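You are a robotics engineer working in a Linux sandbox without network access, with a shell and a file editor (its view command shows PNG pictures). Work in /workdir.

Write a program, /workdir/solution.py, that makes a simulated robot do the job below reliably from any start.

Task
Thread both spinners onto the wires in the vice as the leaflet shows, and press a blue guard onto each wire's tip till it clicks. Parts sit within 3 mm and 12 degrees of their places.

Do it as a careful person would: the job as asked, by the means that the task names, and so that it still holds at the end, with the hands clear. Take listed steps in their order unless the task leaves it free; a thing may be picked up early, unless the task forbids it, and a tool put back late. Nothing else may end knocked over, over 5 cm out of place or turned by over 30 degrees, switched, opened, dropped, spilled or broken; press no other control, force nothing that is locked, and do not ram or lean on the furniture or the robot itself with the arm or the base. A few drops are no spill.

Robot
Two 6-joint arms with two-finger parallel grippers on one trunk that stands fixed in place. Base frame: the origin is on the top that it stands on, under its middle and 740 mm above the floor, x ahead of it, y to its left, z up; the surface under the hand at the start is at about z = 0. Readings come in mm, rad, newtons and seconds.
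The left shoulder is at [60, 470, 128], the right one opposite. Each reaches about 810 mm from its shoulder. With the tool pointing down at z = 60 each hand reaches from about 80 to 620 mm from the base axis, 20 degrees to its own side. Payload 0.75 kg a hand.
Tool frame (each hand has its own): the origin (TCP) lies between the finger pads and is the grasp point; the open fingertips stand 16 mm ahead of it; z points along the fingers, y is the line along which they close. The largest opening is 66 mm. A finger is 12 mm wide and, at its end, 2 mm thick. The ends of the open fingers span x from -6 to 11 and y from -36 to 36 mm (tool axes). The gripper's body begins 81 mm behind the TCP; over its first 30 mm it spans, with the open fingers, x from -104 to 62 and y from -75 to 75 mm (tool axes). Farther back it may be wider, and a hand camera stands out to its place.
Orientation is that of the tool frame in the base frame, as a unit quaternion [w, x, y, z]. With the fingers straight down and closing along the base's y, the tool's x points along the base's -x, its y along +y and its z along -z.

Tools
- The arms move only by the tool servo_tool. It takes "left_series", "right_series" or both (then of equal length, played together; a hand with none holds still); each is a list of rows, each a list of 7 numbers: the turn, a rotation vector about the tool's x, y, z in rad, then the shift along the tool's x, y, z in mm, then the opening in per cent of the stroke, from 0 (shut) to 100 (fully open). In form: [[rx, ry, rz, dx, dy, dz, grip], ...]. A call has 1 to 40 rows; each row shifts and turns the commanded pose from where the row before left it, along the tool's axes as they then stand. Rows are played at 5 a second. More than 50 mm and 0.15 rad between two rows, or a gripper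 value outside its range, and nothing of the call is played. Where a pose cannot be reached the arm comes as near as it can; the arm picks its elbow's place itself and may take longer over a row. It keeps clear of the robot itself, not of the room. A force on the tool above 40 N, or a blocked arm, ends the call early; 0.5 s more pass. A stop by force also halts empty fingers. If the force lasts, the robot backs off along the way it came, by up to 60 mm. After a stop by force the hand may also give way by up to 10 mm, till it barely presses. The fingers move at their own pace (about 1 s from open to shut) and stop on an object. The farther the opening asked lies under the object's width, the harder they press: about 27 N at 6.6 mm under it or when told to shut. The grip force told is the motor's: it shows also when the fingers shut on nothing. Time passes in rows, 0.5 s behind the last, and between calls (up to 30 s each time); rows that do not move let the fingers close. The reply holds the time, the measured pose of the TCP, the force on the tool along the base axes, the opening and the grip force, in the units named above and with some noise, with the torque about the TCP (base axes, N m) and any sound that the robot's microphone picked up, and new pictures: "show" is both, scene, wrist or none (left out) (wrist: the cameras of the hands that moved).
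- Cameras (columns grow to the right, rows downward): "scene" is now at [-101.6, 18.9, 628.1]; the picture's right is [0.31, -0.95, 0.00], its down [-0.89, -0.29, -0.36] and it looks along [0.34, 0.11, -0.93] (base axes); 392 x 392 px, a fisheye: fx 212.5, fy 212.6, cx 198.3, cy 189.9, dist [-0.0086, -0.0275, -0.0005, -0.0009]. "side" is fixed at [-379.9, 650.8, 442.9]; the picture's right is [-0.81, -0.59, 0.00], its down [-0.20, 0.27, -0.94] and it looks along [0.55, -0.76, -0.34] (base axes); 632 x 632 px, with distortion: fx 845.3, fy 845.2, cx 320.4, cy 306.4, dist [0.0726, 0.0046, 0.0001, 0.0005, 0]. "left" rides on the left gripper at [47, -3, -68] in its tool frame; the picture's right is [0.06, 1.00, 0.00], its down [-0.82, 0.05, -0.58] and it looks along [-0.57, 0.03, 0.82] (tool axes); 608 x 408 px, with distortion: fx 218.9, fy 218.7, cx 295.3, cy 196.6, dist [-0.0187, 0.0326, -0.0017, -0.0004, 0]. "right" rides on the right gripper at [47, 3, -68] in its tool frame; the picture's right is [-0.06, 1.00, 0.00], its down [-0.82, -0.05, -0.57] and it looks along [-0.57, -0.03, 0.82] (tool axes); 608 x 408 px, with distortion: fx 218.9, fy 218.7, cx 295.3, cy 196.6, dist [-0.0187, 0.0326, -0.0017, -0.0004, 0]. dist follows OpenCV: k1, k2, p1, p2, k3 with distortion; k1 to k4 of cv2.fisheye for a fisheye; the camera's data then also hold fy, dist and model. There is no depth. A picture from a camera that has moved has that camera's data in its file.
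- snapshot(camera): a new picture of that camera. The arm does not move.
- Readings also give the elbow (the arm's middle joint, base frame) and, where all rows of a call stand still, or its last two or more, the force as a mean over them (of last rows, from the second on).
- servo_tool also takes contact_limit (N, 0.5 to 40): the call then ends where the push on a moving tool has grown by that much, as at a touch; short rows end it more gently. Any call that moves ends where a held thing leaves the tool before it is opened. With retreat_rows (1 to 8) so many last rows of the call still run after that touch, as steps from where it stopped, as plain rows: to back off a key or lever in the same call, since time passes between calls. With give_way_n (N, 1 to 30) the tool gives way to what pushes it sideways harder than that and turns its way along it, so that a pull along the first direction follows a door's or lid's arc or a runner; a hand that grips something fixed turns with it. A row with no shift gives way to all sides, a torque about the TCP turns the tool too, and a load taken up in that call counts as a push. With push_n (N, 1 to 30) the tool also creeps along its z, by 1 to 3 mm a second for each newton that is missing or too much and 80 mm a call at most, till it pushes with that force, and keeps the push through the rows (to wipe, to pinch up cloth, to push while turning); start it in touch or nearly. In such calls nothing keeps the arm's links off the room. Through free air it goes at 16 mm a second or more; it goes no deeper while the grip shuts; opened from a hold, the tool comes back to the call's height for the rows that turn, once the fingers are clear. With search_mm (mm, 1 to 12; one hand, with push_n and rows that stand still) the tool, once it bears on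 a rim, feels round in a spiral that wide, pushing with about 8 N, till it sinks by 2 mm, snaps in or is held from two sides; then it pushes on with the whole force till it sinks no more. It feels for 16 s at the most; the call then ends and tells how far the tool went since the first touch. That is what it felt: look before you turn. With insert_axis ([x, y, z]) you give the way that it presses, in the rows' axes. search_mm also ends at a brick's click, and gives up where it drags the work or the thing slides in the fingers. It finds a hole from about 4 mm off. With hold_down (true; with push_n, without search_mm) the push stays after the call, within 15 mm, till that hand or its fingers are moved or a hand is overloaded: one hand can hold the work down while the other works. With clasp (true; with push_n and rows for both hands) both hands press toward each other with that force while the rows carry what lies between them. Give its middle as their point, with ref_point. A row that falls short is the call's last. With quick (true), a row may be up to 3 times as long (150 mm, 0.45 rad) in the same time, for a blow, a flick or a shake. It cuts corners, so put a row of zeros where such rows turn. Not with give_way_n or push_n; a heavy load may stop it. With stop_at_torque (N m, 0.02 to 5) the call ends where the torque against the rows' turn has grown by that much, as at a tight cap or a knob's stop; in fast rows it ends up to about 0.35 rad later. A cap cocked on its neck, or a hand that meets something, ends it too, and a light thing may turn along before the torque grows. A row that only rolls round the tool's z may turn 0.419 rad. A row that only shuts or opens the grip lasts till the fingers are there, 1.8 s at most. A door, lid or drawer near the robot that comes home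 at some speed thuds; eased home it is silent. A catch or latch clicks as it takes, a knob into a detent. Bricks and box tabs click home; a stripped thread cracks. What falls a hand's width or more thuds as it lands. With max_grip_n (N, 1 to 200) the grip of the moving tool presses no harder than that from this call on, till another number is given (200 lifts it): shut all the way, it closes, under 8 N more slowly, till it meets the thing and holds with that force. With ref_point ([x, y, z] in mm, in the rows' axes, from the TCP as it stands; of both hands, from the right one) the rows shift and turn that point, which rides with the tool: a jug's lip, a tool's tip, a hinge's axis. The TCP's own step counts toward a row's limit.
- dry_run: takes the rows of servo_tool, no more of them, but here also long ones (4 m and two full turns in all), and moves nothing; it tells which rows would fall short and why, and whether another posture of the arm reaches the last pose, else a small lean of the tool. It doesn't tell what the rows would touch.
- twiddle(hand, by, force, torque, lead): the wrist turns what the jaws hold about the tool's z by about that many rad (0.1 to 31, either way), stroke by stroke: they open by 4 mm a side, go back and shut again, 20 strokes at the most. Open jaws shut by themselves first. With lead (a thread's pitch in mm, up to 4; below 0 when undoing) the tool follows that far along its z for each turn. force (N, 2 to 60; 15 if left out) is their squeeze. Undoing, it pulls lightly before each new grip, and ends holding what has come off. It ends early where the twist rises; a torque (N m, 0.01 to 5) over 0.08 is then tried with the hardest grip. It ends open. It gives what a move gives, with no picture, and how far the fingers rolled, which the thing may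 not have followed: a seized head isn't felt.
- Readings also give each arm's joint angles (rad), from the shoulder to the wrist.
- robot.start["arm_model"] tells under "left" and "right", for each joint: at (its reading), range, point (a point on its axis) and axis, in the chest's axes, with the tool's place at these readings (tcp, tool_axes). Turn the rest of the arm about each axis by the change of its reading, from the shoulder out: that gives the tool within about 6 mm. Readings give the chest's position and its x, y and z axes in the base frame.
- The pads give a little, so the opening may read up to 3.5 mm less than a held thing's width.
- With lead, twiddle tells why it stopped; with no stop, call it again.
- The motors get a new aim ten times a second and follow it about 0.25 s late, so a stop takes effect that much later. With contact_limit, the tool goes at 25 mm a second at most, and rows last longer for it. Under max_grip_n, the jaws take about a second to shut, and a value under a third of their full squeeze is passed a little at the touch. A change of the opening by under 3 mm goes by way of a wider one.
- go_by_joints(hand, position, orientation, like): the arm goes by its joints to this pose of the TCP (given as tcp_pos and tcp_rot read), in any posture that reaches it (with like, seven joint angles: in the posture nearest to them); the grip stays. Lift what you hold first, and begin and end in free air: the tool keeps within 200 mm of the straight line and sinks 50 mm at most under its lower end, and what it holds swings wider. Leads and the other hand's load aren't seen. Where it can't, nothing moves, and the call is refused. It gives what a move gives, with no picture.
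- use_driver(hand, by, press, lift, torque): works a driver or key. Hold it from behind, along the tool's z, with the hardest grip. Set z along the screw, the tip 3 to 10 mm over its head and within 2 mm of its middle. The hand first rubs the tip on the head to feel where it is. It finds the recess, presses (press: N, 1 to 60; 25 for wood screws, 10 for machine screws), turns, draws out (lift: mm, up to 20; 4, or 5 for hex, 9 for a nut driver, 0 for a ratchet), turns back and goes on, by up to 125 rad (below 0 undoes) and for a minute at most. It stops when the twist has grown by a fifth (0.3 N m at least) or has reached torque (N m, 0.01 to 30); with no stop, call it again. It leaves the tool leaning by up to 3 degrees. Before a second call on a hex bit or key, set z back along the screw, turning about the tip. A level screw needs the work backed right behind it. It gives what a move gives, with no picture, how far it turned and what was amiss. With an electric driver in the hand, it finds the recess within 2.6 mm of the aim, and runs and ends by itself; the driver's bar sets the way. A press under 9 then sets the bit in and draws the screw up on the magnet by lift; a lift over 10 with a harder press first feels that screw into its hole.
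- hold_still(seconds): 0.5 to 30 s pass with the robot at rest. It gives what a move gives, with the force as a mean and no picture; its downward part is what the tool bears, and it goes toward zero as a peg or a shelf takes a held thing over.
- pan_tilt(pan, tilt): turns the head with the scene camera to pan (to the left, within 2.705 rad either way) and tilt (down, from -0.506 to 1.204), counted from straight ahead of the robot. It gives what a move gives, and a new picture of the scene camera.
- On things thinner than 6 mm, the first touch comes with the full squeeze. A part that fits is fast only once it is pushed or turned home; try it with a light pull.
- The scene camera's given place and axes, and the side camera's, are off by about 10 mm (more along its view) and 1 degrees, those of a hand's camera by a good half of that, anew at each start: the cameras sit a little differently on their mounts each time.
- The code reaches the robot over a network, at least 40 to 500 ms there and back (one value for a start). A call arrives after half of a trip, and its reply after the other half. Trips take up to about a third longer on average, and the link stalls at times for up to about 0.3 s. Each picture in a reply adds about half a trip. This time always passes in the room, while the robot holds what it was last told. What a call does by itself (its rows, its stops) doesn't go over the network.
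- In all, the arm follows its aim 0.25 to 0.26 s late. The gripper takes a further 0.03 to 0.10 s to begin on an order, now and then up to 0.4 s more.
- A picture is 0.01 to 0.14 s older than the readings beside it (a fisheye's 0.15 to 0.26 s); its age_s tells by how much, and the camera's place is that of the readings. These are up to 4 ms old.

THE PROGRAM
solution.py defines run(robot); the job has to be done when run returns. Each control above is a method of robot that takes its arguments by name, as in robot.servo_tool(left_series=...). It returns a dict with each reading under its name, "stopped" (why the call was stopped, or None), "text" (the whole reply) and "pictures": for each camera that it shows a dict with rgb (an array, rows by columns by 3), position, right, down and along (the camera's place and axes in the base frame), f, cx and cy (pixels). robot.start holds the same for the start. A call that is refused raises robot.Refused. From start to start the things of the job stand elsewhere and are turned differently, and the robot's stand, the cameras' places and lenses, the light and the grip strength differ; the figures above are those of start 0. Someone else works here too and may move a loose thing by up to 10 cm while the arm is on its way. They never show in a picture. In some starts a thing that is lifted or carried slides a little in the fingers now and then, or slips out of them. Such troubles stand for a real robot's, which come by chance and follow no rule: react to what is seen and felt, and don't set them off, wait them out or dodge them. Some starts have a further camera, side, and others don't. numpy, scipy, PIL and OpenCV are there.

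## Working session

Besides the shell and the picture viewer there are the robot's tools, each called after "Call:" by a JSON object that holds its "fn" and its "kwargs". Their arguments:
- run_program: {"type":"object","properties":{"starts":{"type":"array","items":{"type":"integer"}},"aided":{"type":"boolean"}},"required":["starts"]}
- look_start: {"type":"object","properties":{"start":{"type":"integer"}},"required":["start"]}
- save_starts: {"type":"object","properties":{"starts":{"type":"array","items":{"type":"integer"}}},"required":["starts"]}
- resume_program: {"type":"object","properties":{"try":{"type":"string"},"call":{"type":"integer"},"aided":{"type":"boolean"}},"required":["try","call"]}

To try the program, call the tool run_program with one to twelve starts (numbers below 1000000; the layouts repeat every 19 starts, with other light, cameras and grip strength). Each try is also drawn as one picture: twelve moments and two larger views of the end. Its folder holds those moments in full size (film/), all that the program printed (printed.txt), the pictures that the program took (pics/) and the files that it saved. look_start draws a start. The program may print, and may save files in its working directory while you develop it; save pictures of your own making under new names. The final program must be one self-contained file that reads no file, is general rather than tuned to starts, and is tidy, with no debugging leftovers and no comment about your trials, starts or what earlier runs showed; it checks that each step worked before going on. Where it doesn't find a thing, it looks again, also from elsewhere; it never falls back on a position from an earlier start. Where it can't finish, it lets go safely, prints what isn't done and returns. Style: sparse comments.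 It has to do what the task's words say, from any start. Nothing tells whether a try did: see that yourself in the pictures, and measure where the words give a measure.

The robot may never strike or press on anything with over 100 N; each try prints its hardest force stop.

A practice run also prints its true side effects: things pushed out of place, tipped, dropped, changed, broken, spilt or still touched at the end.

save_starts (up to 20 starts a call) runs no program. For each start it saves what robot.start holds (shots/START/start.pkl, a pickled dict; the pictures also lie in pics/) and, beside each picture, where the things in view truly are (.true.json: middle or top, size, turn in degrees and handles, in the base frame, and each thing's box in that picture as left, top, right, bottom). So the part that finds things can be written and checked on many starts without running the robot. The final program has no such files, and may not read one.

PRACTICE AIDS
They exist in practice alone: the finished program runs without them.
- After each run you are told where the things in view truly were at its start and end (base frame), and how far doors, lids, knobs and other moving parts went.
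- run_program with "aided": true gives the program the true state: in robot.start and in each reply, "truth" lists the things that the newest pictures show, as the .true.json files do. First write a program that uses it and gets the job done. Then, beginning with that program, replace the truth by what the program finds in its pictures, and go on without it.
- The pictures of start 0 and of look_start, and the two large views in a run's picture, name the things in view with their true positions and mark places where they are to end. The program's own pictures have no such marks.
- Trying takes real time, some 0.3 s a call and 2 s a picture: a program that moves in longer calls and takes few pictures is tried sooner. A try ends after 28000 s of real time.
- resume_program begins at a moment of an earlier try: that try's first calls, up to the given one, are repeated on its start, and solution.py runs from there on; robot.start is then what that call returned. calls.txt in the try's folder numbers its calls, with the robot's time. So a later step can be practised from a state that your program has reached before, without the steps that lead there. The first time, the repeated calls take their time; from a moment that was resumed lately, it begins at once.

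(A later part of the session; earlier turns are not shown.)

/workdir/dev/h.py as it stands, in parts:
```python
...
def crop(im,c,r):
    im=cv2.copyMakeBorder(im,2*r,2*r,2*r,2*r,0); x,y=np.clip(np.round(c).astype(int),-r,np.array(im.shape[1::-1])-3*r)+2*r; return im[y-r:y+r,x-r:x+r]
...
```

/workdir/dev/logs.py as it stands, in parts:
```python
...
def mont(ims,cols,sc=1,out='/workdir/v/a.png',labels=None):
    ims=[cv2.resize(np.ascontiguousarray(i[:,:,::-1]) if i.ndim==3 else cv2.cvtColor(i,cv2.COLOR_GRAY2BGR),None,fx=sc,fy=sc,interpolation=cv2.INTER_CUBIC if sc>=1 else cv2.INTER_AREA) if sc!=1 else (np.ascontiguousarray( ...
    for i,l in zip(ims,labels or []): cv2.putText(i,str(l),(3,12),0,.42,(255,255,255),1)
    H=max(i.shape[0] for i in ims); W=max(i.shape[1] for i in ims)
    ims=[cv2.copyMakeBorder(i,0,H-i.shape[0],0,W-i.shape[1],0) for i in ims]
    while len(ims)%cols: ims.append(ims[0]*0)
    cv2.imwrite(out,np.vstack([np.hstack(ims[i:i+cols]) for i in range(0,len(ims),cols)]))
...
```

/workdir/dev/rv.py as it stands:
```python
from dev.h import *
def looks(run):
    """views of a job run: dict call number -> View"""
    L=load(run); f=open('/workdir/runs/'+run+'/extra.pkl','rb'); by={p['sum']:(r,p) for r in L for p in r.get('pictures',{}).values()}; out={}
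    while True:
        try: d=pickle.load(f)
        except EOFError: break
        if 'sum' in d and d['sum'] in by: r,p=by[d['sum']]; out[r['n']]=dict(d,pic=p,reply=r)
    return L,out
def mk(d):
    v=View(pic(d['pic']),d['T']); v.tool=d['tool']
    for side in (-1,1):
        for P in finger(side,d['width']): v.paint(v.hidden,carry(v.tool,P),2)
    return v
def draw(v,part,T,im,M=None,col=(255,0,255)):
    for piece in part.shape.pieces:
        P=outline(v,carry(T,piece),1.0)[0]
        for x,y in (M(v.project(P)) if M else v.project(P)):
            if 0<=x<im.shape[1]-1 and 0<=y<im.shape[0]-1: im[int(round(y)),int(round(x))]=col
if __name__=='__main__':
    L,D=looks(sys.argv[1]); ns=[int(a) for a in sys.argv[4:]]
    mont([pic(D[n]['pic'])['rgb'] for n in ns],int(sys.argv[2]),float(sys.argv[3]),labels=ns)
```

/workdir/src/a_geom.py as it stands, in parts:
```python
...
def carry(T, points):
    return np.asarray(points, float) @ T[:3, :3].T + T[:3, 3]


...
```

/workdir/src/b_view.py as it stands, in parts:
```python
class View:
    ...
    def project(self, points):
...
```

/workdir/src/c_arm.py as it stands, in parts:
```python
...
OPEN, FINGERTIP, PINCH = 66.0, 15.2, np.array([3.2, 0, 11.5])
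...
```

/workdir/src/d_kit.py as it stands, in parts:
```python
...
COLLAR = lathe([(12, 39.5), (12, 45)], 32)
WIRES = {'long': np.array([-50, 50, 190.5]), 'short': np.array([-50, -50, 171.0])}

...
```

Call:
{"fn": "run_program", "kwargs": {"starts": [0,5], "aided": true}}

```text
start 0: the program ran to its end; ended at 441 s after 205 calls; force stops 0; side effects: none; picture: runs/012_start0/film.png
truly, at the start (base frame, mm): red sleeve middle [92.0, 95.0, 18.0], turned 121.0 degrees; black bead middle [193.0, 149.0, 22.0], turned -90.0 degrees; yellow bead middle [245.0, 89.0, 22.0], turned -90.0 degrees; brass bell weight middle [185.0, -85.0, 16.0], turned 139.0 degrees; red bead middle [141.0, 149.0, 22.0], turned -90.0 degrees; silver twin blade middle [39.0, -214.0, 6.0], turned -9.0 degrees; red bead middle [245.0, 209.0, 22.0], turned -90.0 degrees; green sleeve middle [337.0, -97.0, 9.0], turned 81.0 degrees; white bead middle [193.0, 89.0, 22.0], turned -90.0 degrees; silver spinner body middle [155.0, -230.0, 19.0], turned 57.0 degrees; orange bead middle [245.0, 149.0, 22.0], turned -90.0 degrees; yellow bead middle [141.0, 89.0, 22.0], turned -90.0 degrees; brass twin blade middle [285.0, -190.0, 6.0], turned -106.0 degrees; black bead middle [193.0, 209.0, 22.0], turned -90.0 degrees; blue tip guard middle [151.0, 268.0, 8.0], turned -160.0 degrees; blue tip guard middle [329.0, 99.0, 8.0], turned -39.0 degrees
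truly, at the end (base frame, mm): red sleeve middle [120.0, 0.0, 76.0], turned -50.0 degrees; black bead middle [193.0, 149.0, 22.0], turned -90.0 degrees; brass spinner body middle [90.0, -188.0, 22.0], turned -41.0 degrees; yellow bead middle [245.0, 89.0, 22.0], turned -90.0 degrees; brass bell weight middle [185.0, -85.0, 16.0], turned 139.0 degrees; red bead middle [141.0, 149.0, 22.0], turned -90.0 degrees; silver twin blade middle [39.0, -214.0, 6.0], turned -9.0 degrees; red bead middle [245.0, 209.0, 22.0], turned -90.0 degrees; green sleeve middle [337.0, -97.0, 9.0], turned 81.0 degrees; white bead middle [37.0, -123.0, 6.0], turned 166.0 degrees; silver spinner body middle [155.0, -230.0, 19.0], turned 58.0 degrees; orange bead middle [245.0, 149.0, 22.0], turned -90.0 degrees; yellow bead middle [141.0, 89.0, 22.0], turned -90.0 degrees; brass twin blade middle [285.0, -190.0, 6.0], turned -106.0 degrees; black bead middle [193.0, 209.0, 22.0], turned -90.0 degrees; blue tip guard middle [151.0, 268.0, 8.0], turned -160.0 degrees

start 5: the program crashed; ended at 82 s after 35 calls; force stops 0; side effects: none; picture: runs/012_start5/film.png
truly, at the start (base frame, mm): red sleeve middle [388.0, -174.0, 9.0], turned 121.0 degrees; black bead middle [293.0, 149.0, 22.0], turned -90.0 degrees; brass spinner body middle [187.0, -296.0, 22.0], turned -20.0 degrees; yellow bead middle [345.0, 89.0, 22.0], turned -90.0 degrees; brass bell weight middle [325.0, -267.0, 16.0], turned 151.0 degrees; red bead middle [241.0, 149.0, 22.0], turned -90.0 degrees; silver twin blade middle [256.0, -232.0, 15.0], turned 103.0 degrees; red bead middle [345.0, 209.0, 22.0], turned -90.0 degrees; green sleeve middle [215.0, -311.0, 18.0], turned 14.0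 degrees; white bead middle [293.0, 89.0, 22.0], turned -90.0 degrees; silver spinner body middle [448.0, -259.0, 10.0], turned -136.0 degrees; orange bead middle [345.0, 149.0, 22.0], turned -90.0 degrees; yellow bead middle [241.0, 89.0, 22.0], turned -90.0 degrees; brass twin blade middle [429.0, -190.0, 6.0], turned -56.0 degrees; black bead middle [293.0, 209.0, 22.0], turned -90.0 degrees; blue tip guard middle [422.0, 88.0, 8.0], turned -126.0 degrees
truly, at the end (base frame, mm): red sleeve middle [388.0, -174.0, 9.0], turned 121.0 degrees; black bead middle [293.0, 149.0, 22.0], turned -90.0 degrees; brass spinner body middle [187.0, -296.0, 22.0], turned -20.0 degrees; yellow bead middle [345.0, 89.0, 22.0], turned -90.0 degrees; brass bell weight middle [325.0, -267.0, 16.0], turned 151.0 degrees; red bead middle [241.0, 149.0, 22.0], turned -90.0 degrees; silver twin blade middle [256.0, -232.0, 15.0], turned 103.0 degrees; red bead middle [345.0, 209.0, 22.0], turned -90.0 degrees; green sleeve middle [215.0, -311.0, 18.0], turned 14.0 degrees; white bead middle [293.0, 89.0, 22.0], turned -90.0 degrees; silver spinner body middle [448.0, -259.0, 10.0], turned -136.0 degrees; orange bead middle [345.0, 149.0, 22.0], turned -90.0 degrees; yellow bead middle [241.0, 89.0, 22.0], turned -90.0 degrees; brass twin blade middle [429.0, -190.0, 6.0], turned -56.0 degrees; black bead middle [293.0, 209.0, 22.0], turned -90.0 degrees; blue tip guard middle [422.0, 88.0, 8.0], turned -126.0 degrees
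Traceback (most recent call last):
  File "solution.py", line 1273, in run
    job.place(job.parts[12], LONG)
    ~~~~~~~~~^^^^^^^^^^^^^^^^^^^^^
  File "solution.py", line 1202, in place
    note('PLACE', part.name, wire.name, hand.name, np.degrees(grasp.choice[1:]))
                                        ^^^^^^^^^
AttributeError: 'NoneType' object has no attribute 'name'
```

```bash
cd /workdir; grep -vE " approach |found" runs/012_start0/notes.txt | awk '$3!="held" || prev!="held" {print} {prev=$3}' | grep -E "OVER|IN|!!|down|shut|entered|low|on wire|PLACE|held" | awk '{ if ($3=="held") {h=$0} else { if ($3=="IN"||$3=="entered"||$3=="low") { sub(/.*held [a-z]* [a-z]*/,"",h); print $0 "  | " h} else print } }' | cut -c1-170; grep approach runs/012_start0/notes.txt | sed 's/.*approach //; s/\].*//; s/\[//' | awk '{d=sqrt($1*$1+$2*$2); printf "%.1f ", d}'
```

```text
42 t122 down [-0.39 0. -0.73 -0. 0. -0. ]
44 t124 shut 8.90 10.00 [-0.36 0.42 -0.83 0. 0. -0. ]
55 t151 OVER [1.30 0] [-1.26 -0.34 0. ] [-1.11 -0.53 4.02]
56 t153 IN [-0.72 0.37 -9.59] [0.50 -4.40 0.00] 8.80  |  0.59 [-0.48 0.1 -0.02 0. 0.01 0. ] 284.33
65 t169 OVER [0 1.30] [-0.34 1.26 0. ] [-0.66 1. 4.01]
66 t172 IN [ -0.15 1. -10.01] [0.50 -5.30 1.10] 8.80  |  0.61 [-0.48 0.08 -0.12 0. 0.01 0. ] 282.32
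70 t178 OVER [-2 0] [1.93 0.52 0. ] [2.03 0.28 3.52]
71 t181 IN [ 0.74 0.12 -5.84] [0.30 -6.40 2.80] 8.80  |  0.61 [-0.45 0.07 -0.18 -0. 0. 0. ] 289.15
76 t189 OVER [0 -2] [ 0.52 -1.93 0. ] [ 0.66 -2.27 3.67]
77 t192 IN [ 0.51 -2.4 2.26] [2.30 -4.90 10.20] 8.80  |  0.59 [-0.68 0.17 0.19 -0.01 0.01 -0. ] 297.00
82 t200 OVER [2.70 0] [-2.61 -0.7 0. ] [-3.05 -0.59 2.45]
83 t203 IN [-3.05 -0.74 2.22] [2.20 -4.20 10.50] 8.80  |  0.58 [-0.65 0.19 0.16 -0. 0.01 -0. ] 282.57
90 t215 OVER [0 2.70] [-0.7 2.61 0. ] [-1.08 2.68 2.86]
91 t218 IN [-0.01 1.13 -4.19] [1.50 -8.20 3.30] 8.80  |  0.62 [-0.53 0.09 -0.04 0. 0.01 0. ] 293.73
97 t228 OVER [-3.50 0] [3.38 0.91 0. ] [3.25 0.88 4.79]
98 t230 IN [2.92 0.83 2.54] [-0.60 1.20 3.60] 8.80  |  0.60 [-0.55 0.2 -0.01 -0.01 -0. -0. ] 307.22
105 t242 OVER [0 0] [-0. 0. 0.] [-0.16 -0.28 3.35]
106 t245 IN [ -0.01 -0.48 -10.83] [2.10 -8.80 3.30] 8.80  |  0.62 [-0.43 0.06 -0.12 0. 0.01 0. ] 282.14
113 t258 entered [ 0.47 -0.35 -0.19] [1.40 -5.20 2.60] None  |  0.61 [-0.49 0.08 -0.12 0. 0. -0. ] 281.90
114 t263 low [-0.37 -0.06 -5.68] [0.40 -1.00 1.60]  |  0.52 [-0.75 -0.02 0.69 0.01 -0.02 0.01] 266.13
117 t270 on wire 0.71 [0.74 0.96 0.73 0. 0. 0.02]
122 t285 down [ 0.33 -0.11 -0.28 -0. -0. 0. ]
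124 t287 shut 11.60 12.80 [ 0.44 0.4 -0.96 -0. -0. 0. ]
135 t308 OVER [1.30 0] [-0.92 -0.92 0. ] [-0.52 -0.74 2.62]
136 t310 IN [-0.18 -0.02 -8.6 ] [1.70 3.30 2.60] 11.60  |  0.40 [ 0.48 -0.08 0.11 -0.02 0.08 -0. ] 199.89
141 t318 OVER [0 1.30] [-0.92 0.92 0. ] [-0.53 0.98 3.75]
142 t321 IN [-0.1 0.48 -9.31] [0.50 1.80 1.80] 11.60  |  0.42 [ 0.47 -0.09 0.12 -0.03 0.08 -0. ] 196.03
146 t327 OVER [-2 0] [ 1.41 1.41 -0. ] [1.59 1.04 4.36]
147 t330 IN [ 0.53 0.54 -9.28] [-0.30 -0.30 2.50] 11.60  |  0.40 [ 0.51 -0.07 -0.06 -0.02 0.08 -0. ] 203.47
155 t344 OVER [0 -2] [ 1.41 -1.41 0. ] [ 1.22 -1.01 3. ]
156 t347 IN [ 0.54 -0.2 -8.38] [-0.60 2.80 2.50] 11.60  |  0.41 [ 0.45 -0.08 0.11 -0.03 0.07 -0. ] 205.67
161 t355 OVER [2.70 0] [-1.91 -1.91 0. ] [-2.21 -1.61 3.41]
162 t358 IN [ 0.34 0.1 -8.36] [1.60 4.70 2.70] 11.60  |  0.36 [ 0.55 -0.06 -0.1 -0.02 0.05 -0. ] 207.83
178 t387 OVER [0 2.70] [-1.91 1.91 0. ] [-2.21 2.41 3.77]
179 t390 IN [-2.76 4.59 0.53] [1.10 1.70 12.80] 11.70  |  0.31 [ 0.08 0.03 -1.06 -0. 0.06 -0. ] 208.20
184 t398 OVER [-3.50 0] [2.48 2.47 0. ] [2.76 2.58 4.95]
185 t401 IN [ 6.68 5.88 -5.57] [2.80 4.50 3.50] 11.40  |  0.26 [-1.26 -0.39 -0.53 0.01 0.01 -0. ] 209.23
191 t411 OVER [0 0] [-0. 0. 0.] [0.05 0.13 4.12]
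192 t414 IN [-0.24 0.05 -1. ] [0.10 0.20 17.10] 11.00  |  0.32 [-1.27 -0.51 -0.33 0.01 0.02 0. ] 194.72
201 t430 entered [-2.71 -1.79 2.85] [-0.60 0.70 12.00] None  |  0.26 [ 1. 0.03 0.9 -0.01 -0.03 -0. ] 182.41
202 t434 low [-6.85 -2.56 1.94] [-2.00 -1.60 6.60]  |  0.17 [ 0.44 0.02 -0.15 -0. -0.04 0. ] 133.93
205 t441 on wire 0.47 [ 1.48 -0.32 0.19 -0.01 -0.01 0.09]
1.5 0.6 1.1 0.7 0.6 0.9 0.7 0.2 3.3 0.7 0.7 0.7 0.7 0.4 0.4 0.6 0.3 2.3 0.4 3.5 1.9 0.7 0.5 0.8 1.0 0.2 3.0 1.2 0.6 0.4 0.5 0.8 0.3 0.6 1.5 0.6 0.5 0.5 0.3 0.1 0.4 0.3 0.9 0.5 0.7 0.8 0.2 0.8 0.4 0.7 0.9 1.1 0.9 0.8 1.4 0.6 1.2 1.0 0.9 1.3 0.5 1.4 0.3 1.3 0.9 0.1 0.5 0.4 1.6 0.2 
```

```bash
cd /workdir
sed -i "s/'long': np.array(\[-50, 50, 190.5\]), 'short': np.array(\[-50, -50, 171.0\])/'long': np.array([-50, 50, 193.0]), 'short': np.array([-50, -50, 173.3])/" src/d_kit.py
cat > dev/tmp.py <<'E'
from dev.rv import *
L,D=looks('012_start0'); ims=[]; ns=[121,135,162,179,185,191,192,201,202,205]
for n in ns:
    d=D[n]; v=mk(d); c=v.project(carry(d['tool'],PINCH)); im=crop(pic(d['pic'])['rgb'],c,36); ims.append(im)
mont(ims,5,3.5,labels=ns,out='/workdir/v/a.png')
for r in L:
    if r['n'] in (202,203,204,205): print([l for l in r['text'].split('\n') if not l.startswith(('left','right','chest','head'))])
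E
python3 -m dev.tmp
```

```text
['t: 434.5']
['t: 435.8']
['t: 436.9', 'heard: thud']
['t: 440.7']
```

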